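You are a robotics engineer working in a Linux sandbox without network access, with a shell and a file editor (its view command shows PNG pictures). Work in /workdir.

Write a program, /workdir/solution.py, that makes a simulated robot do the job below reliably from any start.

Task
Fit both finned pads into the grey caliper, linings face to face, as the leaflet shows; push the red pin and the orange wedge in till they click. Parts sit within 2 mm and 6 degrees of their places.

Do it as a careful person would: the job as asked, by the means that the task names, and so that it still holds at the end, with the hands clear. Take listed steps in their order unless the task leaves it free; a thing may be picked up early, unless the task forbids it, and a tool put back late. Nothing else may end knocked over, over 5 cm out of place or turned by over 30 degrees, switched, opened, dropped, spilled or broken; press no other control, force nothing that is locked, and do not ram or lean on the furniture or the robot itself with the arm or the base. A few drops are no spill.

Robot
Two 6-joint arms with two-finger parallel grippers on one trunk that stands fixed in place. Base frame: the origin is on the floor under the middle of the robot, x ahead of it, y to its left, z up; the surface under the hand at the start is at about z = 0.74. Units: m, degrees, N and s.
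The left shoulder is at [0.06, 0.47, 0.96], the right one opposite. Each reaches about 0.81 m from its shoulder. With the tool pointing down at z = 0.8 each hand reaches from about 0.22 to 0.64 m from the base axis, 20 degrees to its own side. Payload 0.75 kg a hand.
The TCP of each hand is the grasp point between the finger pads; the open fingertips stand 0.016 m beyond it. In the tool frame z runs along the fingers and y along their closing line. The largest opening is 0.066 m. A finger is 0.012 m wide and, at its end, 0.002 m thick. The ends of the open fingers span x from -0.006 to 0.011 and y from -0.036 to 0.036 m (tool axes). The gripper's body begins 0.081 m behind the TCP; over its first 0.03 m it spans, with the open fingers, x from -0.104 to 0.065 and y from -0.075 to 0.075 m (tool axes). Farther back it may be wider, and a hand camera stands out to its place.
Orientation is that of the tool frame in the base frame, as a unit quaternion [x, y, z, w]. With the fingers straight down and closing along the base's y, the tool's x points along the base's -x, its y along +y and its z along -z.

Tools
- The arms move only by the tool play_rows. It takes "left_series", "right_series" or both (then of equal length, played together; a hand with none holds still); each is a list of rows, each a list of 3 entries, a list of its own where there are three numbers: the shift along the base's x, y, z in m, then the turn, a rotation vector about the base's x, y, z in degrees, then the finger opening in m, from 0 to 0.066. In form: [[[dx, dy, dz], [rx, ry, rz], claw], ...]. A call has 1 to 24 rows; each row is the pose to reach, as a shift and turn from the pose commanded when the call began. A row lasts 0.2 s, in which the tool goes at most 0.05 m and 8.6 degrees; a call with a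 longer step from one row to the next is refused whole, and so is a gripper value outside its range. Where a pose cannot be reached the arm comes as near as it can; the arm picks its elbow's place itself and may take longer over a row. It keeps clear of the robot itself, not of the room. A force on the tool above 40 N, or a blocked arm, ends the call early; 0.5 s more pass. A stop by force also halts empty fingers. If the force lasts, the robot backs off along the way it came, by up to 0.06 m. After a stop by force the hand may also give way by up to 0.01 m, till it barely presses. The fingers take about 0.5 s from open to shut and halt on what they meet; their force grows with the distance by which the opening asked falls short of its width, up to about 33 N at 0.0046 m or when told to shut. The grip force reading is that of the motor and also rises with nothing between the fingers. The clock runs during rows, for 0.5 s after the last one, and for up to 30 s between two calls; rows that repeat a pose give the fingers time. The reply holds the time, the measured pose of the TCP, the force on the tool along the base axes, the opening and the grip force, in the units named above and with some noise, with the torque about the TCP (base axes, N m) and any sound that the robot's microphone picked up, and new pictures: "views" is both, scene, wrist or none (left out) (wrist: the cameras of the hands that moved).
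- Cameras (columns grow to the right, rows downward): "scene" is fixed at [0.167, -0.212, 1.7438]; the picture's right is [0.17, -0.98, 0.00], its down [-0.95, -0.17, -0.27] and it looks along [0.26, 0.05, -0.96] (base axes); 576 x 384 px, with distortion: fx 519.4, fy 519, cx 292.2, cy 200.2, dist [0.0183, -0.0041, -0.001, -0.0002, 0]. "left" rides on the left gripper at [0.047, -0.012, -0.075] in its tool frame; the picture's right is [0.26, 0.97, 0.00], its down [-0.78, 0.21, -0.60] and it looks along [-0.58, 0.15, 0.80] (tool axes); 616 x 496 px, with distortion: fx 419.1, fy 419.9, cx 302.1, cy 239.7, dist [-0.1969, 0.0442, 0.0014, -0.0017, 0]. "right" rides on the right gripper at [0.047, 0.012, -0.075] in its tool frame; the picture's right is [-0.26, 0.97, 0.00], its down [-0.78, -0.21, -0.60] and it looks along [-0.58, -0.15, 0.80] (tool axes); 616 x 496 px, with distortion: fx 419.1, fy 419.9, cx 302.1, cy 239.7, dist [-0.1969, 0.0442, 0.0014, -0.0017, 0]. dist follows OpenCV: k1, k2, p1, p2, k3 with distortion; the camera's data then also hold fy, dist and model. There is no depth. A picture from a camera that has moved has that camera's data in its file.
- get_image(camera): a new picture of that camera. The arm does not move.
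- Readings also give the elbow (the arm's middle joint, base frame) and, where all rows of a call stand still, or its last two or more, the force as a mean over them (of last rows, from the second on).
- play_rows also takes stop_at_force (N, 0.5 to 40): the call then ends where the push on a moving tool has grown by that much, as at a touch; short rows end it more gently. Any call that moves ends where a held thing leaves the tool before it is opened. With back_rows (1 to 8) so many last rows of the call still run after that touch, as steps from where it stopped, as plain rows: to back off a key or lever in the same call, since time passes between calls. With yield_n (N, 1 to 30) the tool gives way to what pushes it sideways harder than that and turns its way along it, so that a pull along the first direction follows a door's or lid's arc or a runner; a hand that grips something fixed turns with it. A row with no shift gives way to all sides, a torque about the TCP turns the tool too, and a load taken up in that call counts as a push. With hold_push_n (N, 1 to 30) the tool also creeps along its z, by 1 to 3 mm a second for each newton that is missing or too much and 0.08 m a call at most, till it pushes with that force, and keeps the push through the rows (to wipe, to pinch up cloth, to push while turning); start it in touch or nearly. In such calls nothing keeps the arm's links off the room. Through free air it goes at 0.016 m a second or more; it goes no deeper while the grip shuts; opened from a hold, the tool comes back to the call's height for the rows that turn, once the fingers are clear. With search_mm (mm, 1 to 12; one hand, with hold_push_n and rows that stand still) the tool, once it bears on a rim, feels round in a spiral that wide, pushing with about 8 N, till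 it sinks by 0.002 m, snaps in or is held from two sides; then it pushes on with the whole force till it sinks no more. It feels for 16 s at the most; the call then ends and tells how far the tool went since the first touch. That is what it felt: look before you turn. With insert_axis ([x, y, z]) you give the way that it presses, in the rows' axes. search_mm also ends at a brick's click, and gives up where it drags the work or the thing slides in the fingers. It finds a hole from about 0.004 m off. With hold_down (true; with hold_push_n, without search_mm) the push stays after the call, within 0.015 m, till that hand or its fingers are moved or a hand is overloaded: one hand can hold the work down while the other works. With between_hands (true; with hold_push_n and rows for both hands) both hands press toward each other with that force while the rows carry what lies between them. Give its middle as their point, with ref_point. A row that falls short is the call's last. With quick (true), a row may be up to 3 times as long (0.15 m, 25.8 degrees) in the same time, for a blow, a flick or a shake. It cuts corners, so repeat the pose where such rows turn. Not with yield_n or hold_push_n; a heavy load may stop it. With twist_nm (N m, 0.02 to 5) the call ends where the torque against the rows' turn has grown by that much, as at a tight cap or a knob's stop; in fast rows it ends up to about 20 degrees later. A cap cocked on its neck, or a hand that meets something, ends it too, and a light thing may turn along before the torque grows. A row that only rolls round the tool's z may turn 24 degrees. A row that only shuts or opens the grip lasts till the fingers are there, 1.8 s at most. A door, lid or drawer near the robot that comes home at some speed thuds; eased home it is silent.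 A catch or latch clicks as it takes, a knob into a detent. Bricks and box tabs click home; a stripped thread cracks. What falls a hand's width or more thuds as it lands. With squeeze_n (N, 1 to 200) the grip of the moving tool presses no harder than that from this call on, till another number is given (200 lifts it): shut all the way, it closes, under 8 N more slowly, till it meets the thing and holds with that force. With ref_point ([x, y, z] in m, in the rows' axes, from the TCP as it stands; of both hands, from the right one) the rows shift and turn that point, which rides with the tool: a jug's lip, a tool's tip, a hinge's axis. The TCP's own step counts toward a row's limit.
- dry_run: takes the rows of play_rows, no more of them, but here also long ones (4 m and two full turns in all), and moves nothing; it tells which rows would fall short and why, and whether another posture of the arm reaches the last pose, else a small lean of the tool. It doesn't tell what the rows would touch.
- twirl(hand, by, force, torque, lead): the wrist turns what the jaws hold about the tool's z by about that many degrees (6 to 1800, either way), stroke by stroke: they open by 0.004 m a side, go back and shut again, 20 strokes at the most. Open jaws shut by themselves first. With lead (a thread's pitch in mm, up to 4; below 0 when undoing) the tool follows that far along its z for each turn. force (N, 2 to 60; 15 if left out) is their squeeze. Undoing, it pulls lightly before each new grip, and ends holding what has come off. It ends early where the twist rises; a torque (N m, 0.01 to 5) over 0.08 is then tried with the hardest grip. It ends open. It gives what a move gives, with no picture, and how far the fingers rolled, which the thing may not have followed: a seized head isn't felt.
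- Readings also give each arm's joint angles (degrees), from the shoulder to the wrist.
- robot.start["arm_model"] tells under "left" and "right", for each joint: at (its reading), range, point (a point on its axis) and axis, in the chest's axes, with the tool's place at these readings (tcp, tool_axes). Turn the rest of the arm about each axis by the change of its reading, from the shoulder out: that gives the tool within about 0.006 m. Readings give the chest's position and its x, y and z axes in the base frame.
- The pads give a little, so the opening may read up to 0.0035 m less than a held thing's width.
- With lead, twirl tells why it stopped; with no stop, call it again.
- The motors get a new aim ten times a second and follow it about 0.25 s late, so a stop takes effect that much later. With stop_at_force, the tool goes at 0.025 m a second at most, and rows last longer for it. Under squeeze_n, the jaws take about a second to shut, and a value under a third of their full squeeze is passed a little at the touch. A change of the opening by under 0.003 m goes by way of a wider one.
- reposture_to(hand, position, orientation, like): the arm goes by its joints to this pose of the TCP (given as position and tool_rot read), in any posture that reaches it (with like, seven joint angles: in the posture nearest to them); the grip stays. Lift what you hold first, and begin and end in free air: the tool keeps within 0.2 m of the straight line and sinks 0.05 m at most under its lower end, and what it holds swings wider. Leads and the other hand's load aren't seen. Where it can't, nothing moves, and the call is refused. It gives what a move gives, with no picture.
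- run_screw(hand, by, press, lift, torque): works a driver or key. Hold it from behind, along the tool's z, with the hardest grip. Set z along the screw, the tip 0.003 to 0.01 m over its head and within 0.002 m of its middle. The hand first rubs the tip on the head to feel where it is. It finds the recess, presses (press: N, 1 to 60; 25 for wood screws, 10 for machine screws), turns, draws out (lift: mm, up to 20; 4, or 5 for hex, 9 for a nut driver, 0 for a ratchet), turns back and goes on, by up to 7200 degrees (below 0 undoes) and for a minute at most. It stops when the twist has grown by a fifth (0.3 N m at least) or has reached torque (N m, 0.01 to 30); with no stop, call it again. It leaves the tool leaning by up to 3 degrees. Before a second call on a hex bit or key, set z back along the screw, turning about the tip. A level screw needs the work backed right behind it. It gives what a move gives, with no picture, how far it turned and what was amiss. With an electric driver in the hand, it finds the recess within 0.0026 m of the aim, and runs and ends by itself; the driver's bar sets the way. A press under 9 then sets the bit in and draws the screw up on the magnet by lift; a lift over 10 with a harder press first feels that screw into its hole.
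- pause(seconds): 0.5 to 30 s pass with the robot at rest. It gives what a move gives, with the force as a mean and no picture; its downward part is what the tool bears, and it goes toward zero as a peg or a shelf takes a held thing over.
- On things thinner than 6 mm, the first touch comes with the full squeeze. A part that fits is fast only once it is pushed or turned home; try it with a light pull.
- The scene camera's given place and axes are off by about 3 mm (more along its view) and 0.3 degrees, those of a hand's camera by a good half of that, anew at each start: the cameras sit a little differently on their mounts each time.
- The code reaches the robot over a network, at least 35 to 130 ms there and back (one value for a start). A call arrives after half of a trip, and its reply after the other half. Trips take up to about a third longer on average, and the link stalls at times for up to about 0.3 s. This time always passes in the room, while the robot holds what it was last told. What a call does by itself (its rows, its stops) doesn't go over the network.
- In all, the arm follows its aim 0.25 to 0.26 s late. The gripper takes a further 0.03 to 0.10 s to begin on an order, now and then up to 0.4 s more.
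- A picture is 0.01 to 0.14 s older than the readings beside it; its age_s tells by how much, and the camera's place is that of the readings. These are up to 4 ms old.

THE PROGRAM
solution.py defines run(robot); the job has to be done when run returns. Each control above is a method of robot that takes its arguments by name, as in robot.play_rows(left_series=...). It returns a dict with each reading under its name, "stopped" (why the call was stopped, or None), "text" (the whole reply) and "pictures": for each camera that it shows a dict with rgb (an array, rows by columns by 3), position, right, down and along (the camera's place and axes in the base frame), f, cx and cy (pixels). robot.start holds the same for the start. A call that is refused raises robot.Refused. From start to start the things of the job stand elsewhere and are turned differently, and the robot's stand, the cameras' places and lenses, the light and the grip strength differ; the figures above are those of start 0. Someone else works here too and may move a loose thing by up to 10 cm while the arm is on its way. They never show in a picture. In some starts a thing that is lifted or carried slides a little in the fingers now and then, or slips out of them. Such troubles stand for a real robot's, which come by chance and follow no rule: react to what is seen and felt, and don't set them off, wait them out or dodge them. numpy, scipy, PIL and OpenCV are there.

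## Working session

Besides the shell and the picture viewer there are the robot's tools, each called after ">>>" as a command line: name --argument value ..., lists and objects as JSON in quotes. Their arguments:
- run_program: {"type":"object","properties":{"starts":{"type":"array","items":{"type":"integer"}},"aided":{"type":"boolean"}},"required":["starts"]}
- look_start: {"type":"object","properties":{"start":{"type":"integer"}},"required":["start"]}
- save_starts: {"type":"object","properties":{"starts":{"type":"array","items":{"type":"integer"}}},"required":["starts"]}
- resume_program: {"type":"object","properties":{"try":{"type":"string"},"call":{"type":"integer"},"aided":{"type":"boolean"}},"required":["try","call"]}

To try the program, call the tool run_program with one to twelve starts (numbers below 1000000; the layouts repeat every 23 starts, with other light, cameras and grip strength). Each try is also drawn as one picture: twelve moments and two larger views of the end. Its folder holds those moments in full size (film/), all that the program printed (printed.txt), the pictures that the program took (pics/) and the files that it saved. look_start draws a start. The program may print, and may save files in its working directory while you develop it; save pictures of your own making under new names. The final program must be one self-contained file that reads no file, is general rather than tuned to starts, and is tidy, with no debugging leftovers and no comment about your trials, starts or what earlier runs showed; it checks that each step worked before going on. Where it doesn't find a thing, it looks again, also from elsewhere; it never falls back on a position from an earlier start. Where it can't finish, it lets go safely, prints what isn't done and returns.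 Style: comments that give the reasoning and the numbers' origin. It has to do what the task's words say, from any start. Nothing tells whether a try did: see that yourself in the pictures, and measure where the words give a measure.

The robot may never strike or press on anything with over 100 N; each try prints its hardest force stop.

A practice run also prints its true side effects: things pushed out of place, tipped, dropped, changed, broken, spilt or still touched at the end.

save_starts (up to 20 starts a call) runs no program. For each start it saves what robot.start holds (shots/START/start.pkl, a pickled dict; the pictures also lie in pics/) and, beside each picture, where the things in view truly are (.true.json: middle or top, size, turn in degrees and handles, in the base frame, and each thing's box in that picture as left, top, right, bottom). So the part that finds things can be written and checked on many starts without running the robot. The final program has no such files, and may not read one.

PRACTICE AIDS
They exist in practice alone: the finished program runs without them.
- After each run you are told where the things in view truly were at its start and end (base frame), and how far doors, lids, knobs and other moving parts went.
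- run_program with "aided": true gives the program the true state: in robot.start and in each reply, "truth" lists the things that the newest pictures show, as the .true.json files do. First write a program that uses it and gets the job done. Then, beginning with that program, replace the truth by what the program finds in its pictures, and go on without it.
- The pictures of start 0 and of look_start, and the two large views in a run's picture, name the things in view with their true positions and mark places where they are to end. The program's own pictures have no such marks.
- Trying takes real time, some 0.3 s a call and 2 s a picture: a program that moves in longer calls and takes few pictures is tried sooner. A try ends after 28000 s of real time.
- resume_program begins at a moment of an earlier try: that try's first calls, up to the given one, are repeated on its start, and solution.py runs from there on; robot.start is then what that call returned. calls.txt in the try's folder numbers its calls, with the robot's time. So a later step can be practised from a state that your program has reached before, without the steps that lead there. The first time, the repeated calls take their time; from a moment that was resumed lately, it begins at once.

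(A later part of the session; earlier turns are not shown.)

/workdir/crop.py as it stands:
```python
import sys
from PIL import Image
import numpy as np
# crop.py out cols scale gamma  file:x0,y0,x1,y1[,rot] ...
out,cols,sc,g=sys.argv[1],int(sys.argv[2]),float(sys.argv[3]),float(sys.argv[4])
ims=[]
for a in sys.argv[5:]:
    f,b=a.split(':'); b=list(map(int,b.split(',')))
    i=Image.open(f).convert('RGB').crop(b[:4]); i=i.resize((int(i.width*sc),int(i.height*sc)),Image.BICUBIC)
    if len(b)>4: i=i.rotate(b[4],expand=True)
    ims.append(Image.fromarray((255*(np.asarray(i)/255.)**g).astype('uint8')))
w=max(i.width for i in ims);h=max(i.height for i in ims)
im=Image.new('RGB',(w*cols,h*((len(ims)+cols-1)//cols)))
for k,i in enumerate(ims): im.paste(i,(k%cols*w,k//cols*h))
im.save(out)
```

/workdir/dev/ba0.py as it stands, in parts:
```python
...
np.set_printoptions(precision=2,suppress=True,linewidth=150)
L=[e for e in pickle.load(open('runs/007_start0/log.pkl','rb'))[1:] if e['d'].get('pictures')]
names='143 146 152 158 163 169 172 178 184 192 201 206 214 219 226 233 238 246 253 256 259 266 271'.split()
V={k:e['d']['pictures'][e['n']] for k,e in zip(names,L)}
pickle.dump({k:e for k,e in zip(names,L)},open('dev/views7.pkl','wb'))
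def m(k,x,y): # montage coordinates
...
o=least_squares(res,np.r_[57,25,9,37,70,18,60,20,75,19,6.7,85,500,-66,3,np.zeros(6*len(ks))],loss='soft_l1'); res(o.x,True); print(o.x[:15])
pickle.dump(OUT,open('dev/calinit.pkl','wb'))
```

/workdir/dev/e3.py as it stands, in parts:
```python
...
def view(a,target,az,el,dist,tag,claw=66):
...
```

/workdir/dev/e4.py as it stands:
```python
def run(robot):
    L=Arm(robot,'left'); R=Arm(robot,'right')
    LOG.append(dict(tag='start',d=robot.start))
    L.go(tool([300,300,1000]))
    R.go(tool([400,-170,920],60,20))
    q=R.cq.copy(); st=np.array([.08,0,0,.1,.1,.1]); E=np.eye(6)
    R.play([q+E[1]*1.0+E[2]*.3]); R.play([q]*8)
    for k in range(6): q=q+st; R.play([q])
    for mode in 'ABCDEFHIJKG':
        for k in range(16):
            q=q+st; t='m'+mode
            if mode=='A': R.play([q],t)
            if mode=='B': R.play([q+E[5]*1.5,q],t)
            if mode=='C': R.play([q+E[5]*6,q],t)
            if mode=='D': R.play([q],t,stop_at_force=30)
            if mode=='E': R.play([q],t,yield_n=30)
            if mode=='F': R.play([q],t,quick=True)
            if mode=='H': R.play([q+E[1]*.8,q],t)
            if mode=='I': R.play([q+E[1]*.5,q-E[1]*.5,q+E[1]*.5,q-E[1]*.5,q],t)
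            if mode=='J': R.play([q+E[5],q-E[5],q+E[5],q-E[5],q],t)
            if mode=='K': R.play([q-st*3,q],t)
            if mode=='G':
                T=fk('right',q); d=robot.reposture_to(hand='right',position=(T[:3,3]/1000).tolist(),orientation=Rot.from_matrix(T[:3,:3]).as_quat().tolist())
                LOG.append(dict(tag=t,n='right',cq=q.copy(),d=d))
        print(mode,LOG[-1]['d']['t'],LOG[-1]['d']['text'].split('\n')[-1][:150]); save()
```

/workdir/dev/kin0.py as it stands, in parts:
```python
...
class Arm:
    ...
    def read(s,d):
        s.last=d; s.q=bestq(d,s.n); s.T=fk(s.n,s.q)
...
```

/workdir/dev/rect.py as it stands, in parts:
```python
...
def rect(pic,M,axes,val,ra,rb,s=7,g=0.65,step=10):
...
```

View /workdir/v/a.png

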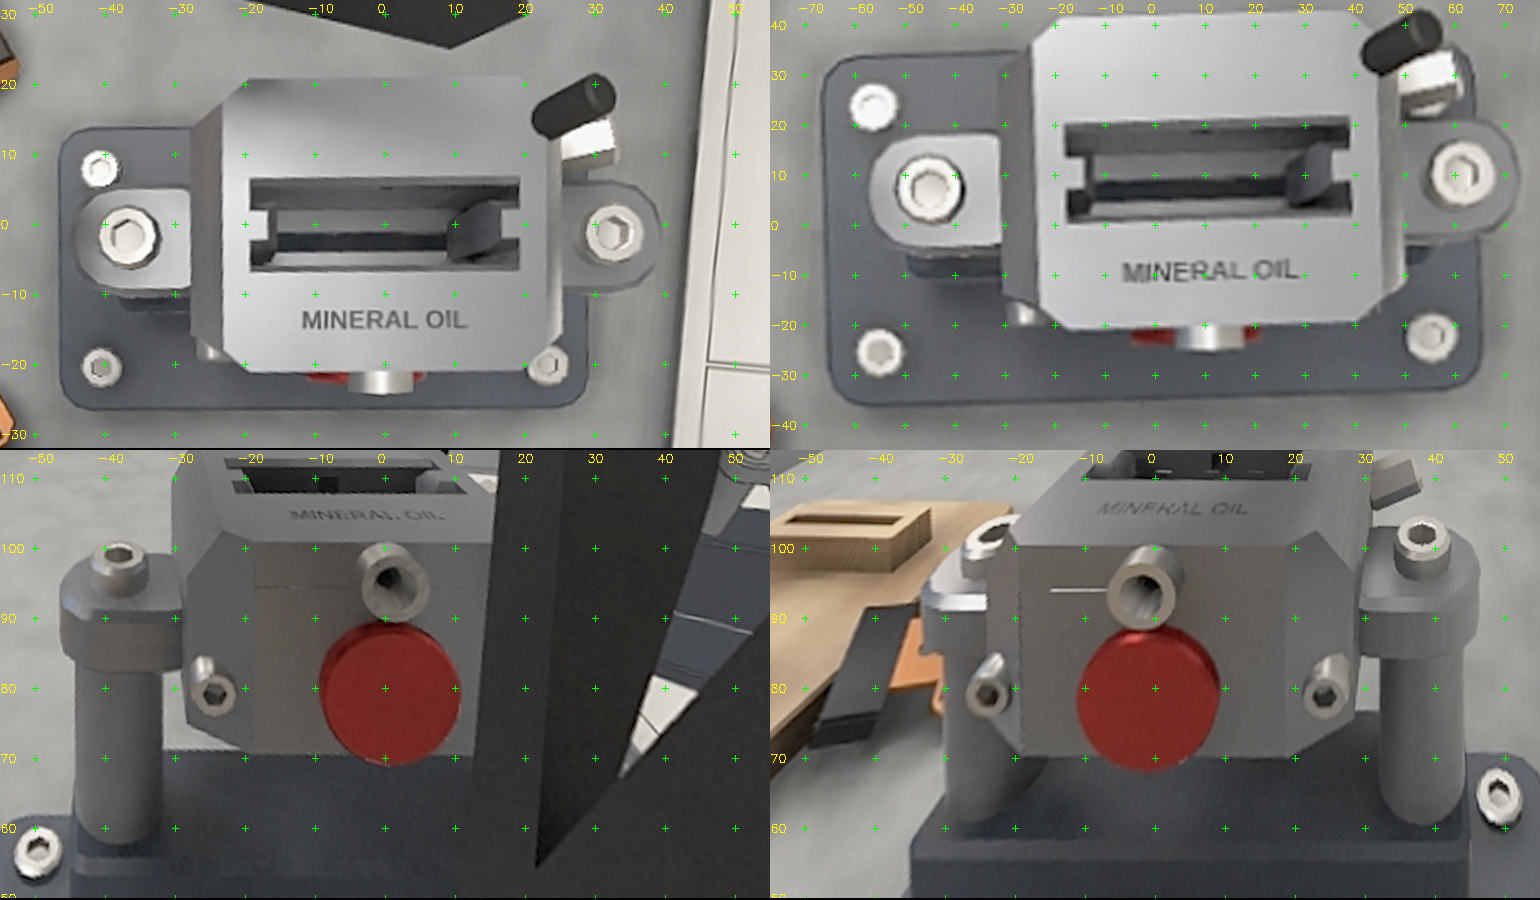

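```bash
cd /workdir; mkdir -p src; cat > src/10_geometry.py <<'E'
import itertools

import cv2
import numpy as np
from scipy.optimize import least_squares
from scipy.spatial import ConvexHull
from scipy.spatial.transform import Rotation

# ---------------------------------------------------------------- geometry
# Millimetres and degrees throughout; a pose is a 4 x 4 matrix.

BENCH = 740.0
X, Y, Z = np.eye(3)


def norm(v):
    return float(np.linalg.norm(v))


def unit(v):
    v = np.asarray(v, float)
    return v / np.maximum(np.linalg.norm(v, axis=-1, keepdims=True), 1e-12)


def rx(a):
    c, s = np.cos(np.radians(a)), np.sin(np.radians(a))
    return np.array([[1, 0, 0], [0, c, -s], [0, s, c]])


def ry(a):
    c, s = np.cos(np.radians(a)), np.sin(np.radians(a))
    return np.array([[c, 0, s], [0, 1, 0], [-s, 0, c]])


def rz(a):
    c, s = np.cos(np.radians(a)), np.sin(np.radians(a))
    return np.array([[c, -s, 0], [s, c, 0], [0, 0, 1]])


def turn(vector):
    return cv2.Rodrigues(np.radians(np.asarray(vector, float)))[0]


def rotvec(R):
    return Rotation.from_matrix(R[:3, :3]).as_rotvec(degrees=True)


def angle(a, b):
    return float(np.degrees(np.arccos(np.clip(unit(a) @ unit(b), -1, 1))))


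def heading(v):
    return float(np.degrees(np.arctan2(v[1], v[0])))


def pose(R=None, p=None):
    T = np.eye(4)
    if R is not None:
        T[:3, :3] = R
    if p is not None:
        T[:3, 3] = p
    return T


def shift(p):
    return pose(None, p)


def inv(T):
    return pose(T[:3, :3].T, -T[:3, :3].T @ T[:3, 3])


def place(T, points):
    return np.asarray(points, float) @ T[:3, :3].T + T[:3, 3]


def nudged(T, step):
    """T shifted by step[:3] and turned about its own origin by step[3:] (outer axes)."""
    return pose(turn(step[3:]) @ T[:3, :3], T[:3, 3] + step[:3])


def gap(A, B):
    """The step that nudges B to A."""
    return np.r_[A[:3, 3] - B[:3, 3], rotvec(A[:3, :3] @ B[:3, :3].T)]


def box(xs, ys, zs):
    return np.array(list(itertools.product(xs, ys, zs)), float)


def prism(axis, outline, ends):
    """An outline in the two other axes (in x, y, z order), drawn out along an axis."""
    return np.vstack([np.insert(np.asarray(outline, float), axis, e, axis=1) for e in ends])


def circle(a, b, radius, corners=16):
    t = (np.arange(corners) + 0.5) * 2 * np.pi / corners
    return np.c_[a + radius * np.cos(t), b + radius * np.sin(t)]


def rounded(half_a, half_b, radius):
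    t = np.radians([0, 22.5, 45, 67.5, 90])
    arc = np.c_[half_a - radius + radius * np.cos(t), half_b - radius + radius * np.sin(t)]
    return np.vstack([arc * s for s in ([1, 1], [1, -1], [-1, 1], [-1, -1])])


def mirrored(points, axis=0):
    points = np.asarray(points, float)
    twin = points.copy()
    twin[:, axis] *= -1
    return np.vstack([points, twin])


# How a solid stands out from whatever lies behind it.
PLAIN, DARK, BRIGHT, WARM = range(4)


class Shape:
    """A rigid thing as convex solids, each given as (corner points, tone)."""

    def __init__(self, solids, spacing=None):
        self.corners = np.vstack([points for points, _ in solids])
        hulls = [ConvexHull(points) for points, _ in solids]
        faces = [h.equations[np.unique(h.equations.round(3), axis=0, return_index=True)[1]]
                 for h in hulls]
        self.faces = np.vstack(faces).astype(np.float32)
        self.first_face = np.cumsum([0] + [len(f) for f in faces[:-1]])
        self.low, self.high = self.corners.min(0), self.corners.max(0)
        if spacing:
            self._mark_edges(hulls, [tone for _, tone in solids], spacing)

    def _mark_edges(self, hulls, tones, spacing):
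        marks, offset, run = [], 0, 0.0
        for number, (hull, tone) in enumerate(zip(hulls, tones)):
            for f, (triangle, others) in enumerate(zip(hull.simplices, hull.neighbors)):
                for k, g in enumerate(others):
                    n1, n2 = hull.equations[f, :3], hull.equations[g, :3]
                    if g < f or n1 @ n2 > 0.999:
                        continue
                    a, b = np.delete(triangle, k) + offset
                    run += norm(self.corners[a] - self.corners[b]) / spacing
                    count, run = int(run), run % 1
                    marks += [(a, b, (i + 0.5) / count, number, tone, *n1, *n2) for i in range(count)]
            offset += len(hull.points)
        marks = np.array(marks)
        a, b = self.corners[marks[:, 0].astype(int)], self.corners[marks[:, 1].astype(int)]
        points, n1, n2 = a + (b - a) * marks[:, 2:3], marks[:, 5:8], marks[:, 8:11]
        # An edge shows nothing where it is buried, or where one of its faces runs on flush.
        keep = self.distance(points + 0.05 * unit(n1 + n2)) > 0
        for n, other in ((n1, n2), (n2, n1)):
            beyond = points + 0.3 * unit(other - n * np.sum(n * other, 1, keepdims=True))
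            keep &= (self.distance(beyond - 0.03 * n) > 0) | (self.distance(beyond + 0.03 * n) < 0)
        self.marks = marks[keep]
        self.points, self.along = points[keep], unit(b - a)[keep]
        self.n1, self.n2, self.tone = n1[keep], n2[keep], marks[keep, 4].astype(int)
        self.sharp = np.sum(self.n1 * self.n2, 1) < np.cos(np.radians(35))

    def _heights(self, points):
        return np.asarray(points, np.float32) @ self.faces[:, :3].T + self.faces[:, 3]

    def distance(self, points):
        """How far points lie outside at least; below zero inside."""
        return np.maximum.reduceat(self._heights(points), self.first_face, axis=1).min(1)

    def hides(self, points, eye, margin=-0.04):
        """Which points the shape, grown by the margin, hides from the eye."""
        if not len(points):
            return np.zeros(0, bool)
        start, end = self._heights(points) - margin, self._heights(eye) - margin
        fall = start - end
        fall[fall == 0] = 1e-9
        cut = start / fall
        enter = np.maximum.reduceat(np.where(fall > 0, cut, 0), self.first_face, axis=1)
        leave = np.minimum.reduceat(np.where(fall < 0, cut, 1), self.first_face, axis=1)
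        return (np.maximum(enter, 0) < np.minimum(leave, 1)).any(1)

    def edges_seen(self, eye):
        """The marks that the eye sees, and which of them lie on a solid's outline."""
        sight = eye - self.points
        front1, front2 = np.sum(self.n1 * sight, 1) > 0, np.sum(self.n2 * sight, 1) > 0
        index = np.flatnonzero((front1 != front2) | (front1 & front2 & self.sharp))
        index = index[~self.hides(self.points[index], eye)]
        return index, (front1 != front2)[index]


E
cat > src/30_view.py <<'E'
# ---------------------------------------------------------------- seeing


class View:
    """One picture with its lens, its pose in the room and what blocks its sight."""

    def __init__(self, picture, at=None):
        self.rgb = np.asarray(picture["rgb"], np.float32)
        self.K = np.array([[picture["f"], 0, picture["cx"]],
                           [0, picture.get("fy", picture["f"]), picture["cy"]], [0, 0, 1]])
        self.dist = np.array(picture.get("dist", np.zeros(5)), float)
        u, _, vt = np.linalg.svd(np.array([picture[k] for k in ("right", "down", "along")]).T)
        self.reported = pose(u @ vt, 1000 * np.asarray(picture["position"]))
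        self.at = self.reported if at is None else at
        self.free = np.zeros(self.rgb.shape[:2], np.uint8)
        self.free[3:-3, 3:-3] = 1
        # Grain from the median step between neighbours: most of a picture is smooth.
        steps = np.abs(np.diff(self.rgb.mean(2)[::3], axis=1))
        self.grain = 0.6 + float(np.mean(steps[steps <= np.percentile(steps, 80)]))
        self.smooth = cv2.GaussianBlur(self.rgb, (0, 0), 0.6)

    def pixels(self, points):
        """Pixels of points given in the camera's axes."""
        depth = np.maximum(points[:, 2], 1.0)
        x, y = np.clip(points[:, 0] / depth, -1.6, 1.6), np.clip(points[:, 1] / depth, -1.6, 1.6)
        k1, k2, p1, p2, k3 = self.dist
        r = x * x + y * y
        bend = 1 + r * (k1 + r * (k2 + r * k3))
        bent = np.c_[x * bend + 2 * p1 * x * y + p2 * (r + 2 * x * x),
                     y * bend + p1 * (r + 2 * y * y) + 2 * p2 * x * y]
        return bent * np.diag(self.K)[:2] + self.K[:2, 2]

    def project(self, points):
        return self.pixels(place(inv(self.at), np.atleast_2d(points)))

    def rays(self, pixels):
        flat = cv2.undistortPointsIter(np.asarray(pixels, float).reshape(-1, 1, 2), self.K, self.dist,
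                                       None, None, (cv2.TERM_CRITERIA_COUNT, 20, 0))[:, 0]
        return np.c_[flat, np.ones(len(flat))] @ self.at[:3, :3].T

    def on_level(self, pixels, z):
        rays = self.rays(pixels)
        return self.at[:3, 3] + rays * ((z - self.at[2, 3]) / np.minimum(rays[:, 2:], -1e-3))

    def is_free(self, pixels):
        u, v = np.round(pixels).astype(int).T
        return self.free[np.clip(v, 0, len(self.free) - 1), np.clip(u, 0, self.free.shape[1] - 1)] > 0

    def colours(self, pixels):
        pixels = np.asarray(pixels, np.float32)
        grid = pixels.reshape(len(pixels), -1, 2)
        found = cv2.remap(self.smooth, grid[..., 0], grid[..., 1], cv2.INTER_CUBIC,
                          borderMode=cv2.BORDER_REPLICATE)
        return np.maximum(found, 0).reshape(*pixels.shape[:-1], 3)


def warmth(rgb):
    return (rgb[..., 0] - 0.6 * rgb[..., 1] - 0.4 * rgb[..., 2]) / (rgb[..., 0] + 25)


class Outline:
    """Where a view should show the edges of a shape at pose T."""

    def __init__(self, view, shape, T, others=()):
        self.view = view
        eye = view.at[:3, 3]
        index, rim = shape.edges_seen(place(inv(T), eye))
        points = place(T, shape.points[index])
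        pixels = view.project(points)
        run = view.project(place(T, shape.points[index] + 0.1 * shape.along[index])) - pixels
        scale = view.K[0, 0] / np.maximum(np.linalg.norm(points - eye, axis=1), 1)
        keep = view.is_free(pixels) & (np.linalg.norm(run, axis=1) > 0.025 * scale)
        for other, at, margin in others:
            keep &= ~other.hides(place(inv(at), points), place(inv(at), eye), margin)
        self.index, self.points, self.pixels = index[keep], points[keep], pixels[keep]
        self.run = unit(run[keep])
        outward = (shape.n1 + shape.n2)[self.index] @ T[:3, :3].T
        across = self.run[:, ::-1] * [1, -1]
        side = np.sum((view.project(self.points + 0.05 * outward) - self.pixels) * across, 1)
        self.across = across * np.where(side < 0, -1, 1)[:, None]
        self.tone = np.where(rim[keep], shape.tone[self.index], PLAIN)
        # Foreshortened edges crowd their marks, which then count for less.
        self.weight = np.minimum(np.linalg.norm(run[keep], axis=1) * 10 / scale[keep], 1)
        self.origin = T[:3, 3]

    def slopes(self):
        """Pixels that each mark moves across its edge for each entry of a nudge."""
        push = np.stack([np.sum((self.view.project(self.points + 0.1 * axis) - self.pixels)
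                                * self.across, 1) * 10 for axis in (X, Y, Z)], 1)
        return np.c_[push, np.radians(np.cross(self.points - self.origin, push))]

    def edges_near(self, reach, count=4):
        """Offsets across the outline (pixels) and clarity (0..1) of the picture's edges."""
        steps = np.arange(-reach - 2, reach + 2.1, 0.5)
        grid = (self.pixels[:, None, None] + self.across[:, None, None] * steps[:, None, None]
                + self.run[:, None, None] * np.array([-1.5, 0, 1.5])[:, None])
        strip = self.view.colours(grid)
        line = strip.mean(2)
        inner, outer = line[:, :-3], line[:, 3:]
        step = np.sqrt(np.mean((outer - inner) ** 2, 2))
        slant = np.sqrt(np.mean((strip[:, :, 2] - strip[:, :, 0]) ** 2, 2))
        slant = (slant[:, 1:-2] + slant[:, 2:-1]) / 2
        clear = np.maximum(step - 0.6 * slant - 0.5 * self.view.grain, 0)
        clear = clear / (clear + 1.5 * self.view.grain + 0.025 * (inner + outer).mean(2))
        lighter, warmer, tone = inner.sum(2) > outer.sum(2), warmth(inner) > warmth(outer), self.tone[:, None]
        clear[((tone == DARK) & lighter) | ((tone == BRIGHT) & ~lighter) | ((tone == WARM) & ~warmer)] *= 0.2
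        before, peak, after = step[:, :-2], step[:, 1:-1], step[:, 2:]
        clear = clear[:, 1:-1] * ((peak > before) & (peak >= after))
        top = np.clip(0.5 * (after - before) / np.maximum(2 * peak - before - after, 1e-6), -0.5, 0.5)
        offsets = steps[2:-3] + 0.25 + 0.5 * top
        best = np.argsort(-clear, axis=1)[:, :count]
        return np.take_along_axis(offsets, best, 1), np.take_along_axis(clear, best, 1)

    def support(self, slack=0.8):
        """How well each mark lies on an edge of the picture, 0..1."""
        if not len(self.index):
            return np.zeros(0)
        offsets, clear = self.edges_near(2)
        return (clear * np.exp(-0.5 * (offsets / slack) ** 2)).max(1)


def firmness(T, shifts, turns):
    """Inverse covariance of a pose known to so many mm and degrees along its own axes."""
    R, A = T[:3, :3], np.zeros((6, 6))
    A[:3, :3] = R @ np.diag(1 / (np.ones(3) * shifts) ** 2) @ R.T
    A[3:, 3:] = R @ np.diag(1 / (np.ones(3) * turns) ** 2) @ R.T
    return A


class Fit:
    """A shape's pose, drawn from a guess onto the edges in one or more views.

    Each mark is shared among the edges near it, and the tolerance shrinks from the reach
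    (pixels) to half a pixel, so that clutter lets go as the true edges take hold."""

    def __init__(self, views, shape, guess, prior, reach=6, others=(), start=None):
        T = guess if start is None else start
        self.firm, self.score, self.count = prior, 0.0, 0
        for span in [r for r in (16, 10, 6) if r <= reach] + [3, 2]:
            outlines = [o for o in (Outline(v, shape, T, others) for v in views) if len(o.index)]
            if not outlines:
                break
            J = np.vstack([o.slopes() for o in outlines])
            weight = np.concatenate([o.weight for o in outlines])
            offsets, clear = map(np.vstack, zip(*[o.edges_near(span) for o in outlines]))
            step, drift = np.zeros(6), gap(T, guess)
            for slack in np.geomspace(span / 2, max(span / 5, 0.5), 8):
                miss = offsets - (J @ step)[:, None]
                share = clear ** 2 * np.exp(-0.5 * (miss / slack) ** 2)
                share *= weight[:, None] / (share.sum(1, keepdims=True) + 0.15)
                # Neighbouring marks err alike: about four of them make one measurement.
                trust = 0.25 / slack ** 2
                self.firm = prior + trust * (J.T * share.sum(1)) @ J
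                step = np.linalg.solve(self.firm, trust * J.T @ (share * offsets).sum(1) - prior @ drift)
            T = nudged(T, step)
        self.at = T
        outlines = [Outline(v, shape, T, others) for v in views]
        self.count = float(sum(o.weight.sum() for o in outlines))
        self.score = float(sum(o.support() @ o.weight for o in outlines)) / max(self.count, 20)


E
cat > dev/calfit.py <<'E'
import sys,pickle; sys.path.insert(0,'.')
for f in ('10_geometry','30_view'): exec(open(f'src/{f}.py').read())
from plot import grid
np.set_printoptions(precision=2,suppress=True,linewidth=170)
from types import SimpleNamespace as NS
P0=dict(bx=65,by=35,br=8,bz=6,sx=55,sy=25,sr=4.5,sz=9,kx=45,ky=10,kz=46,px=37.5,pr=6.2,er=8.6,e0=73,e1=81,hr=4.3,hz=85.3,
 top=100,x1=23,x2=28,zc=90,zb=70,zd=75,x3=20,hy=21,xc=19,mx=19.2,my=6.7,ribx=16.3,riby=2.2,capr=9.6,capz=81.5,capy=23,ur=4.6,uz=96,uy=25.2,nx=24,nz=78,nr=3,ny=21,uh=3.2)
def caliper(p):
    p=NS(**p); S=[(prism(2,rounded(p.bx,p.by,p.br),(0,p.bz)),DARK)]
    S+=[(prism(2,circle(a*p.sx,b*p.sy,p.sr,12),(p.bz,p.sz)),BRIGHT) for a in(1,-1) for b in (1,-1)]
    S+=[(box((-p.kx,p.kx),(-p.ky,p.ky),(p.bz,p.kz)),PLAIN)]
    for s in (1,-1):
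        S+=[(prism(2,circle(s*p.px,0,p.pr),(p.kz,p.e0)),PLAIN)]
        S+=[(prism(2,np.vstack([circle(s*p.px,0,p.er),[(s*26,p.er*.98),(s*26,-p.er*.98)]]),(p.e0,p.e1)),PLAIN)]
        S+=[(prism(2,circle(s*p.px,0,p.hr,12),(p.e1,p.hz)),PLAIN)]
        c=p.xc+p.hy
        side=mirrored([(p.x1,p.my,p.top),(p.x2,p.my,p.zc),(p.x2,p.my,p.zd),(p.x3,p.my,p.zb),(p.x1,c-p.x1,p.top),(p.x2,c-p.x2,p.zc),(p.x2,c-p.x2,p.zd),(p.x3,c-p.x3,p.zb),(p.xc,p.hy,p.top),(p.xc,p.hy,p.zb)])
        S+=[(side*[1,s,1],PLAIN)]
        S+=[(prism(1,np.array([(p.mx,p.top),(p.x1,p.top),(p.x2,p.zc),(p.x2,p.zd),(p.x3,p.zb),(p.mx,p.zb)])*[s,1],(-p.my,p.my)),PLAIN)]
        S+=[(prism(0,mirrored([(p.riby,p.top),(p.riby+1.3,p.top-5),(p.riby+1.3,p.zb)]),(s*p.ribx,s*p.mx)),PLAIN)]
        S+=[(prism(1,circle(0,p.capz,p.capr,24),(s*p.hy,s*p.capy)),WARM)]
        S+=[(prism(1,circle(s*p.nx,p.nz,p.nr,12),(-12,-p.ny)),PLAIN)]
    S+=[(prism(1,circle(0,p.uz,p.ur),(-p.hy,-p.uy)),PLAIN),(prism(1,circle(0,p.uz,p.uh),(-p.uy,-p.uy-.1)),PLAIN)]
    S+=[(box((-p.mx,p.mx),(-p.my,p.my),(p.zb,p.zb+2)),PLAIN)]
    return S
def draw(view,items,bx=None,s=3,g=0.7,size=None):
    os_=[Outline(view,sh,T,*o) for sh,T,*o in items]
    px=np.vstack([o.pixels for o in os_])
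    if bx is None:
        if not len(px): px=np.array([[0,0],[616,496.]])
        bx=np.r_[np.maximum(px.min(0)-12,0),np.minimum(px.max(0)+12,view.free.shape[::-1])].astype(int)
    if size: s=min(size[0]/(bx[2]-bx[0]),size[1]/(bx[3]-bx[1]))
    im=cv2.resize(view.rgb[bx[1]:bx[3],bx[0]:bx[2]],None,fx=s,fy=s,interpolation=cv2.INTER_CUBIC); im=(255*np.clip(im/255,0,1)**g).astype('uint8')
    for o in os_:
        for p,w in zip(o.pixels,o.support()):
            cv2.circle(im,tuple(np.round(((p-bx[:2]+.5)*s-.5)*8).astype(int)),8,(0,255,0) if w>.3 else (255,0,255),-1,cv2.LINE_AA,3)
    return im
def refine(build,P,views,Ts,free=None,iters=6,spacing=1.5,sig=1.0,others=None,reach=6):
    P=dict(P); P00=dict(P); free=free or list(P); others=others or [()]*len(views)
    for it in range(iters):
        sh=Shape(build(P),spacing); m=sh.marks; ia,ib=m[:,0].astype(int),m[:,1].astype(int); D=[]
        for k in free:
            c=np.vstack([a for a,_ in build({**P,k:P[k]+.01})]); d=(c-sh.corners)*100; D.append(d[ia]*(1-m[:,2:3])+d[ib]*m[:,2:3])
        D=np.array(D); n=len(free); N=n+6*len(views); data=[]
        span=reach if it<iters//2 else 3 if it<iters-1 else 2
        for i,v in enumerate(views):
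            o=Outline(v,sh,Ts[i],others[i])
            if not len(o.index): continue
            J=o.slopes(); F=np.zeros((len(J),N)); F[:,n+6*i:n+6*i+6]=J
            F[:,:n]=np.einsum('kij,ij->ik',D[:,o.index]@Ts[i][:3,:3].T,J[:,:3]); data.append((F,*o.edges_near(span),o.weight[:,None]))
        F,off,cl,w=map(np.vstack,zip(*data)); x=np.zeros(N); pr=np.r_[np.ones(n)/sig**2,np.ones(N-n)*.01]; x0=np.r_[[P[k]-P00[k] for k in free],np.zeros(N-n)]
        for sl in np.geomspace(span/2,max(span/5,.5),8):
            s=cl**2*np.exp(-.5*((off-(F@x)[:,None])/sl)**2); s*=w/(s.sum(1,keepdims=True)+.15)
            H=np.diag(pr)+(F.T*s.sum(1))@F/sl**2; x=np.linalg.solve(H,F.T@(s*off).sum(1)/sl**2-pr*x0)
        for j,k in enumerate(free): P[k]+=x[j]
        Ts=[nudged(T,x[n+6*i:n+6*i+6]) for i,T in enumerate(Ts)]
    sd=np.sqrt(np.diag(np.linalg.inv(H)))[:n]
    print(', '.join(f'{k}={P[k]:.2f}'+('?' if s>.15 else '') for k,s in zip(free,sd)))
    return P,Ts
if __name__=='__main__':
    E=pickle.load(open('dev/views7.pkl','rb')); M=pickle.load(open('dev/calinit.pkl','rb'))
    mx=np.max([e['d']['pictures']['right']['rgb'].max(2) for e in E.values() if e['n']=='right'],0)
    fm=cv2.dilate((mx<75).astype('uint8'),np.ones((7,7)))
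    ks=list(M); views=[View(E[k]['d']['pictures']['right'],np.eye(4)) for k in ks]
    for v in views: v.free[fm>0]=0
    sh=Shape(caliper(P0),1.5); print(len(sh.points),len(sh.faces))
    import time; t=time.time()
    Ts=[Fit([v],sh,M[k],firmness(M[k],10,5),10).at for k,v in zip(ks,views)]; print(time.time()-t)
    P,Ts=refine(caliper,P0,views,Ts,[k for k in P0 if k not in('sx',)],8)
    pickle.dump((P,dict(zip(ks,Ts))),open('dev/cal1.pkl','wb'))
    sh=Shape(caliper(P),1.5)
    print([round(Fit([v],sh,T,firmness(T,10,5),3).score,2) for v,T in zip(views,Ts)])
    grid([draw(v,[(sh,T)],size=(600,600)) for k,v,T in zip(ks,views,Ts) if k in '146 152 158 163 192 206'],3,'v/a.png')
E
python3 dev/calfit.py
```

```text
2871 354
0.9382436275482178
bx=66.20, by=35.70, br=8.51, bz=6.01, sy=24.52, sr=4.74, sz=9.22, kx=45.27, ky=9.78, kz=44.69, px=37.61, pr=7.67, er=9.41, e0=74.49, e1=82.23, hr=4.35, hz=88.03, top=101.82, x1=22.38, x2=27.50, zc=93.57, zb=71.27, zd=71.31, x3=20.10?, hy=20.39, xc=18.95, mx=18.70, my=6.52, ribx=14.82, riby=2.03, capr=9.71, capz=81.59, capy=22.68, ur=4.55, uz=97.21, uy=23.42, nx=24.15, nz=79.33, nr=3.08, ny=19.88, uh=4.62
[0.67, 0.66, 0.57, 0.62, 0.59, 0.53, 0.56, 0.57, 0.59]
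```

View /workdir/v/a.png

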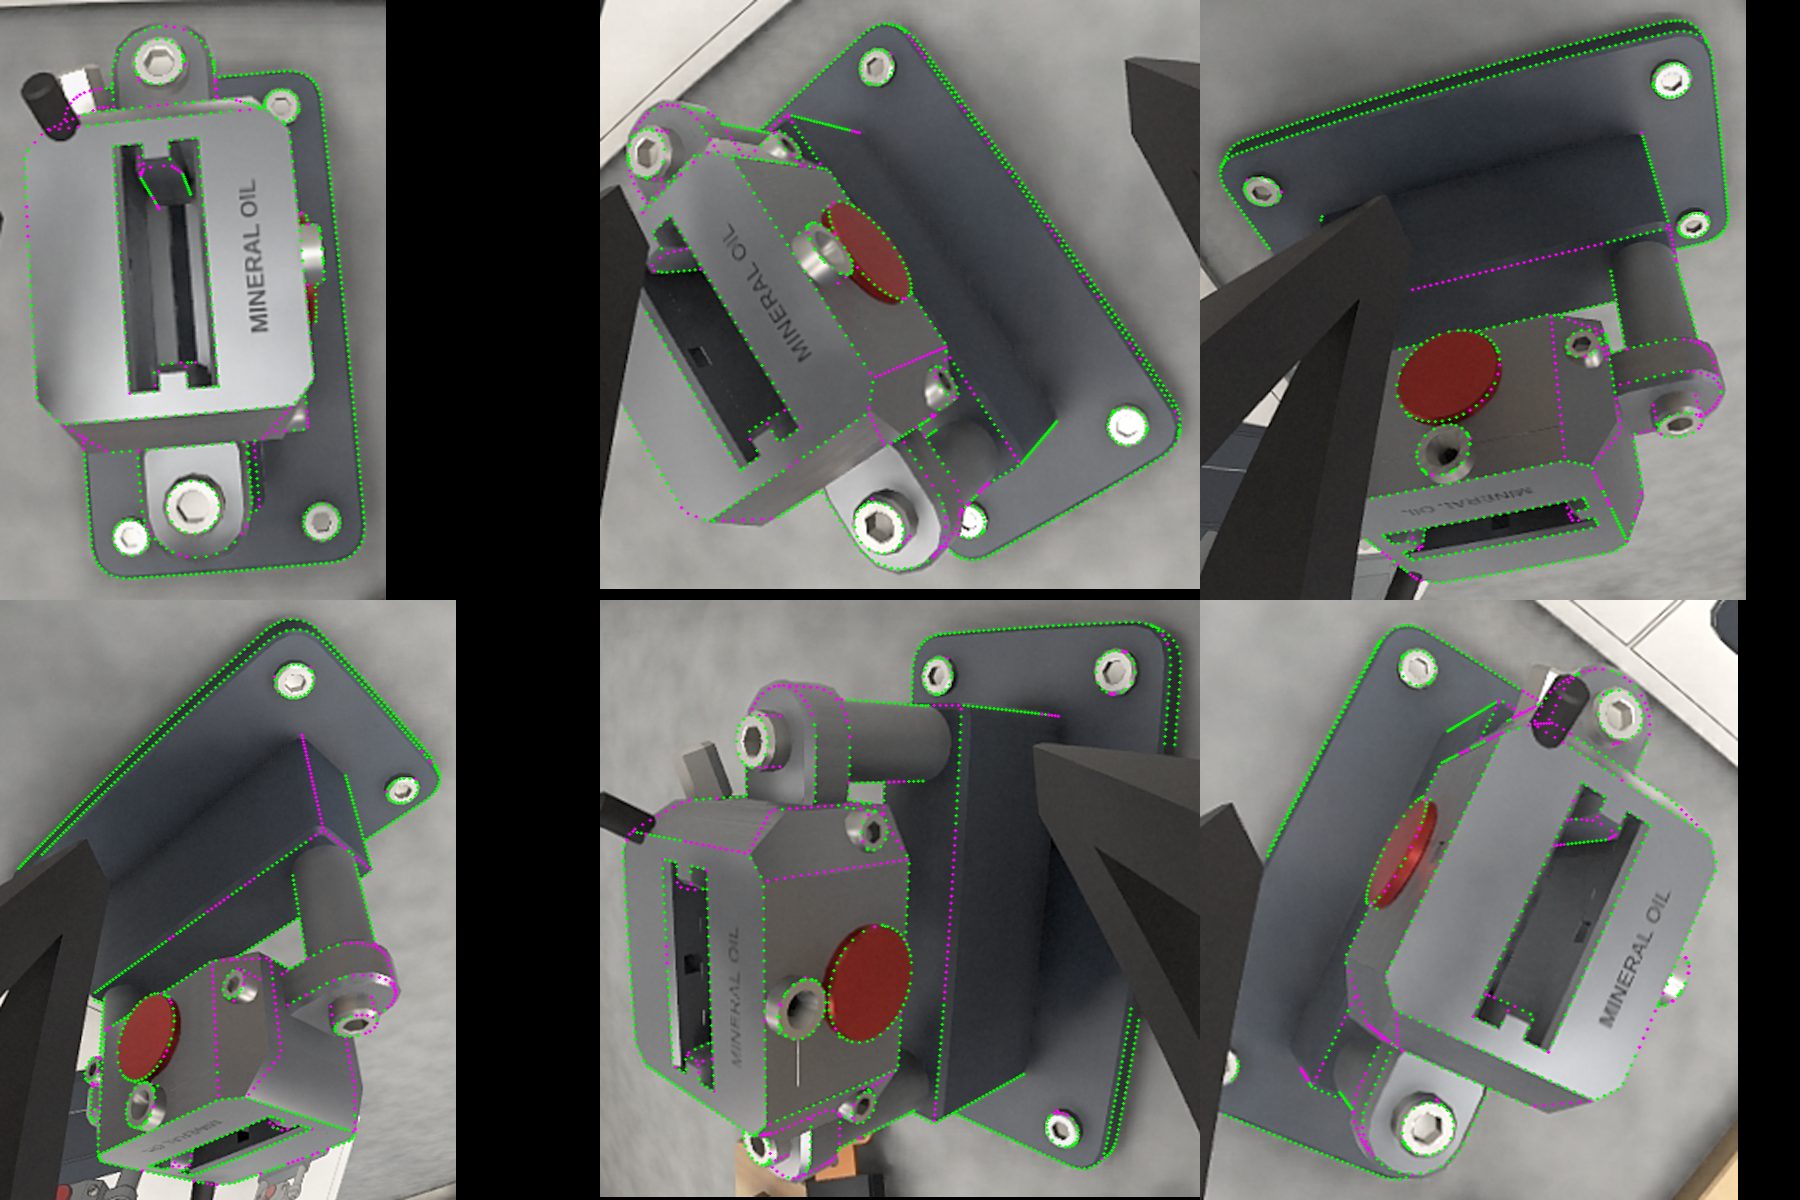

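```bash
cd /workdir; cat > dev/calfit2.py <<'E'
import sys; sys.path.insert(0,'dev')
from calfit import *
P,M=pickle.load(open('dev/cal1.pkl','rb')); sc=65/P['bx']
P={k:v*sc for k,v in P.items() if k not in('x3','xc')}; P.update(x2=28.5,zc=90,zd=73,y1=16.5,y2=16,uh=3.1,ribx=16,ribz=95,ribw=3.6,ribd=14.5,wy=5.7,wz=98,er2=8.2,ez=79.8)
def caliper(p):
    p=NS(**p); S=[(prism(2,rounded(p.bx,p.by,p.br),(0,p.bz)),DARK)]
    S+=[(prism(2,circle(a*p.sx,b*p.sy,p.sr,12),(p.bz,p.sz)),BRIGHT) for a in(1,-1) for b in (1,-1)]
    S+=[(box((-p.kx,p.kx),(-p.ky,p.ky),(p.bz,p.kz)),PLAIN)]
    for s in (1,-1):
        S+=[(prism(2,circle(s*p.px,0,p.pr,12),(p.kz,p.e0)),PLAIN)]
        ear=lambda r:np.vstack([circle(s*p.px,0,r),[(s*26,r*.98),(s*26,-r*.98)]])
        S+=[(prism(2,ear(p.er),(p.e0,p.e1)),PLAIN)]
        S+=[(prism(2,circle(s*p.px,0,p.hr,12),(p.e1,p.hz)),PLAIN)]
        S+=[(prism(0,np.array([(p.my,p.top),(p.hy,p.top),(p.hy,p.zb),(p.wy,p.zb),(p.wy,p.wz)])*[s,1],(-p.mx,p.mx)),PLAIN)]
        S+=[(mirrored([(p.mx,p.hy,p.top),(p.mx,p.hy,p.zb),(p.x1,p.y1,p.top),(p.x2,p.y2,p.zc),(p.x2,p.y2,p.zd)],1)*[s,1,1],PLAIN)]
        S+=[(mirrored([(p.mx,p.riby,p.top),(p.ribx,p.riby,p.top),(p.mx,p.ribw,p.ribz),(p.ribd,p.ribw,p.ribz),(p.mx,p.ribw,p.zb),(p.ribd,p.ribw,p.zb)],1)*[s,1,1],PLAIN)]
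        S+=[(prism(1,circle(0,p.capz,p.capr,24),(s*p.hy,s*p.capy)),WARM)]
        S+=[(prism(1,circle(s*p.nx,p.nz,p.nr,12),(-12,-p.ny)),PLAIN)]
    S+=[(prism(1,circle(0,p.uz,p.ur),(-p.hy,-p.uy)),PLAIN)]
    S+=[(box((-p.mx,p.mx),(-p.my,p.my),(p.zb,p.zb+2)),PLAIN)]
    return S
if __name__=='__main__':
    E=pickle.load(open('dev/views7.pkl','rb'))
    mx=np.max([e['d']['pictures']['right']['rgb'].max(2) for e in E.values() if e['n']=='right'],0)
    fm=cv2.dilate((mx<75).astype('uint8'),np.ones((7,7)))
    ks=list(M); views=[View(E[k]['d']['pictures']['right'],np.eye(4)) for k in ks]
    for v in views: v.free[fm>0]=0
    Ts=[pose(M[k][:3,:3],M[k][:3,3]*sc) for k in ks]
    P,Ts=refine(caliper,P,views,Ts,[k for k in P if k not in('bx','uh','er2','ez')],8,reach=4)
    sh=Shape(caliper(P),1.5)
    W=np.mean([v.reported@T for v,T in zip(views,Ts)],0); W=pose(rz(heading(W[:3,0])),W[:3,3]); print(W)
    for k in '172 178 201 214'.split():
        v=View(E[k]['d']['pictures']['right'],np.eye(4)); v.free[fm>0]=0; T0=inv(v.reported)@W
        fs=[Fit([v],sh,nudged(T0,np.r_[a,b,0,0,0,0]),firmness(T0,10,4),16) for a in(-6,0,6) for b in (-6,0,6)]
        f=max(fs,key=lambda f:f.score); print(k,np.array([f.score for f in fs])); ks.append(k); views.append(v); Ts.append(f.at)
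    P,Ts=refine(caliper,P,views,Ts,[k for k in P if k not in('bx','uh','er2','ez')],6,reach=3,spacing=1)
    pickle.dump((P,dict(zip(ks,Ts))),open('dev/cal2.pkl','wb'))
    from rect import rect
    pads=[pose(rz(-56+180)@ry(-76),[412,-123,745]),]
    D=dict(zip(ks,Ts))
    grid([rect(E[k]['d']['pictures']['right'],D[k],(0,1),6,(-120,-55),(-85,-20),6) for k in '143 146 172 184 206 214'.split()],3,'v/a.png')
E
python3 dev/calfit2.py
```

```text
by=35.04, br=8.36, bz=5.91, sx=54.03, sy=24.06, sr=4.65, sz=9.05, kx=44.46, ky=9.60, kz=43.88, px=36.95, pr=7.61, er=9.24, e0=73.13, e1=80.74, hr=4.27, hz=86.43, top=99.93, x1=21.99, x2=26.99, zc=91.85, zb=69.99, zd=69.85, hy=20.03, mx=18.37, my=6.40?, ribx=15.95, riby=1.96, capr=9.53, capz=80.09, capy=22.26, ur=4.55, uz=95.41, uy=23.04, nx=23.71, nz=77.93, nr=3.01, ny=19.52, y1=16.97, y2=14.98, ribz=97.87, ribw=3.35, ribd=14.56, wy=6.40, wz=100.02
[[  1.     0.04   0.   500.71]
 [ -0.04   1.     0.   -67.47]
 [  0.     0.     1.   744.4 ]
 [  0.     0.     0.     1.  ]]
172 [0.59 0.59 0.59 0.59 0.59 0.59 0.26 0.28 0.12]
178 [0.59 0.59 0.17 0.59 0.58 0.59 0.59 0.59 0.23]
201 [0.23 0.58 0.58 0.18 0.58 0.58 0.18 0.12 0.12]
214 [0.19 0.22 0.29 0.25 0.63 0.63 0.28 0.63 0.22]
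by=35.04, br=8.34, bz=5.95, sx=54.04, sy=24.07, sr=4.65, sz=9.11, kx=44.45, ky=9.63, kz=43.94, px=36.95, pr=7.60, er=9.23, e0=73.13, e1=80.77, hr=4.25, hz=86.47, top=99.96, x1=21.99, x2=26.99, zc=91.87, zb=70.01, zd=69.88, hy=20.03, mx=18.36, my=6.46, ribx=15.95, riby=1.96, capr=9.52, capz=80.18, capy=22.31, ur=4.53, uz=95.45, uy=23.05, nx=23.72, nz=77.96, nr=3.00, ny=19.53, y1=17.03, y2=14.98, ribz=97.89, ribw=3.33, ribd=14.56, wy=6.42, wz=100.06
```

View /workdir/v/a.png

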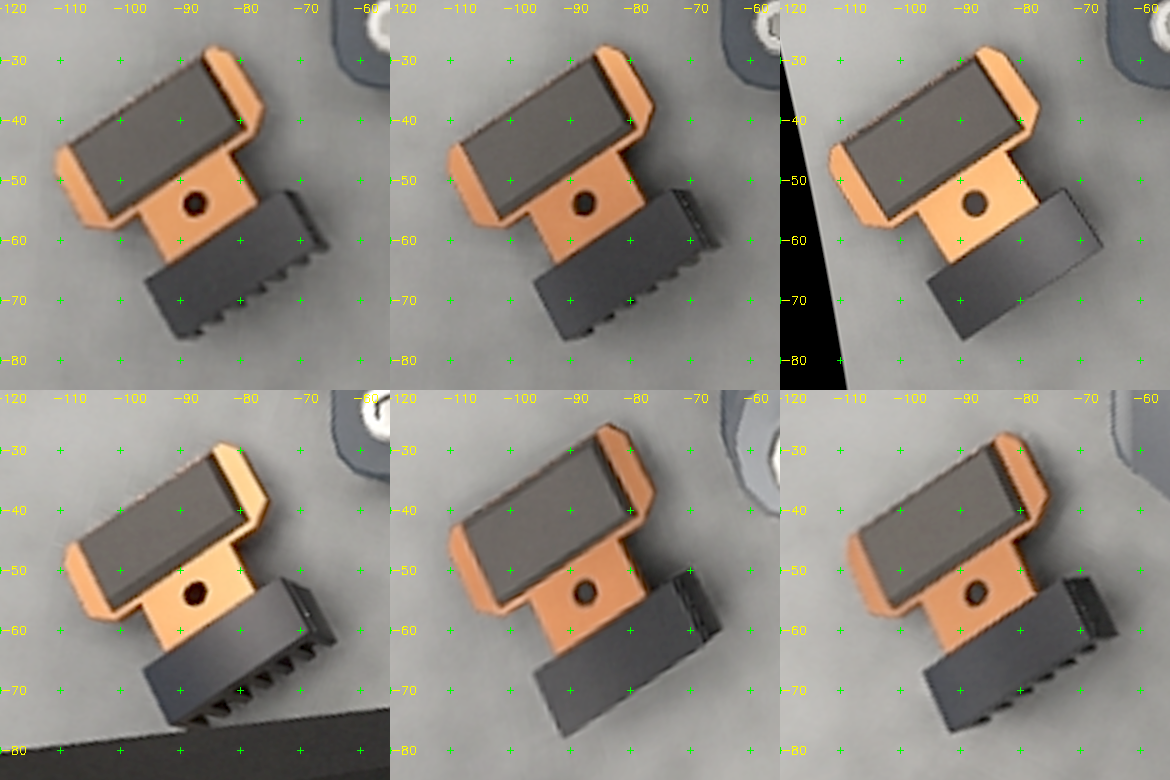

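```bash
cd /workdir; cat > dev/padfit.py <<'E'
import sys; sys.path.insert(0,'dev')
from calfit import *
PP=dict(t=.9,w=18,w0=15.5,z1=2.5,z2=12.5,w3=14.5,z3=16,nw=9,nz=27,lw=13.5,l0=1,l1=14.5,ly=3,hz=21.5,hr=2.1,fw=14,f1=39,fy=1,fb=-2,ff=-8,ft=.7,f0=27,f2=39)
def pad(p):
    p=NS(**p)
    S=[(prism(1,mirrored([(p.w0,0),(p.w,p.z1),(p.w,p.z2),(p.w3,p.z3)]),(-p.t,p.t)),WARM),
       (box((-p.nw,p.nw),(-p.t,p.t),(p.z3,p.nz)),WARM),
       (box((-p.lw,p.lw),(p.t,p.ly),(p.l0,p.l1)),PLAIN),
       (prism(1,circle(0,p.hz,p.hr,12),(-p.t-.1,p.t+.1)),PLAIN),
       (box((-p.fw,p.fw),(p.fb,p.fy),(p.nz,p.f1)),DARK)]
    S+=[(box((x-p.ft,x+p.ft),(p.ff,p.fb),(p.f0,p.f2)),DARK) for x in np.linspace(-1,1,7)*(p.fw-p.ft)]
    return S
if __name__=='__main__':
    E=pickle.load(open('dev/views7.pkl','rb')); _,D=pickle.load(open('dev/cal2.pkl','rb'))
    ks='143 146 172 184 192 206 214'.split(); views=[View(E[k]['d']['pictures']['right'],inv(D[k])) for k in ks]
    T=pose(rz(-58+90)@rx(76),[-98,-36,1]); sh=Shape(pad(PP),1)
    f=Fit(views,sh,T,firmness(T,3,5),6); print(f.at,f.score)
    P,Ts=refine(pad,PP,views,[f.at]*len(ks),[k for k in PP if k not in('w','t')],8,reach=3,spacing=.7,sig=.7)
    sh=Shape(pad(P),1); print(np.array([gap(T,f.at) for T in Ts]))
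    grid([draw(v,[(sh,T)],size=(400,400),g=.55) for v,T in zip(views[1:],Ts[1:])],3,'v/a.png')
E
python3 dev/padfit.py;  P=runs/007_start0/pics; python3 crop.py v/b.png 4 2.6 0.6 $P/226_right.png:225,205,385,385 $P/233_right.png:215,200,375,380 $P/238_right.png:220,200,380,380 $P/266_left.png:170,40,330,220 $P/238_right.png:180,0,340,70 $P/238_right.png:290,0,450,70 $P/226_right.png:420,280,580,390 $P/226_right.png:360,370,520,480
```

```text
[[  0.83  -0.16   0.54 -99.08]
 [  0.56   0.2   -0.8  -36.93]
 [  0.02   0.97   0.25  -0.59]
 [  0.     0.     0.     1.  ]] 0.5658792844215316
w0=15.94, z1=2.60, z2=13.43, w3=15.57, z3=15.65, nw=8.94, nz=27.32, lw=13.22, l0=0.58, l1=14.30, ly=3.06, hz=21.37, hr=2.14, fw=13.90, f1=39.04, fy=0.82, fb=-7.43, ff=-7.89, ft=0.12, f0=27.00?, f2=38.99
[[-1.28 -0.63 -4.45 -0.77  2.02 -0.2 ]
 [-0.82 -0.37 -2.2  -0.19  1.57 -0.7 ]
 [ 0.09 -0.02 -0.31  2.17 -0.71  0.12]
 [-1.23 -0.17 -2.8  -2.38  0.84  0.06]
 [-0.7  -0.16 -0.87 -1.58  0.71  0.29]
 [ 0.03  0.14  0.18 -0.09  0.52 -0.15]
 [-1.37 -0.73 -2.54 -0.68  1.73 -0.33]]
```

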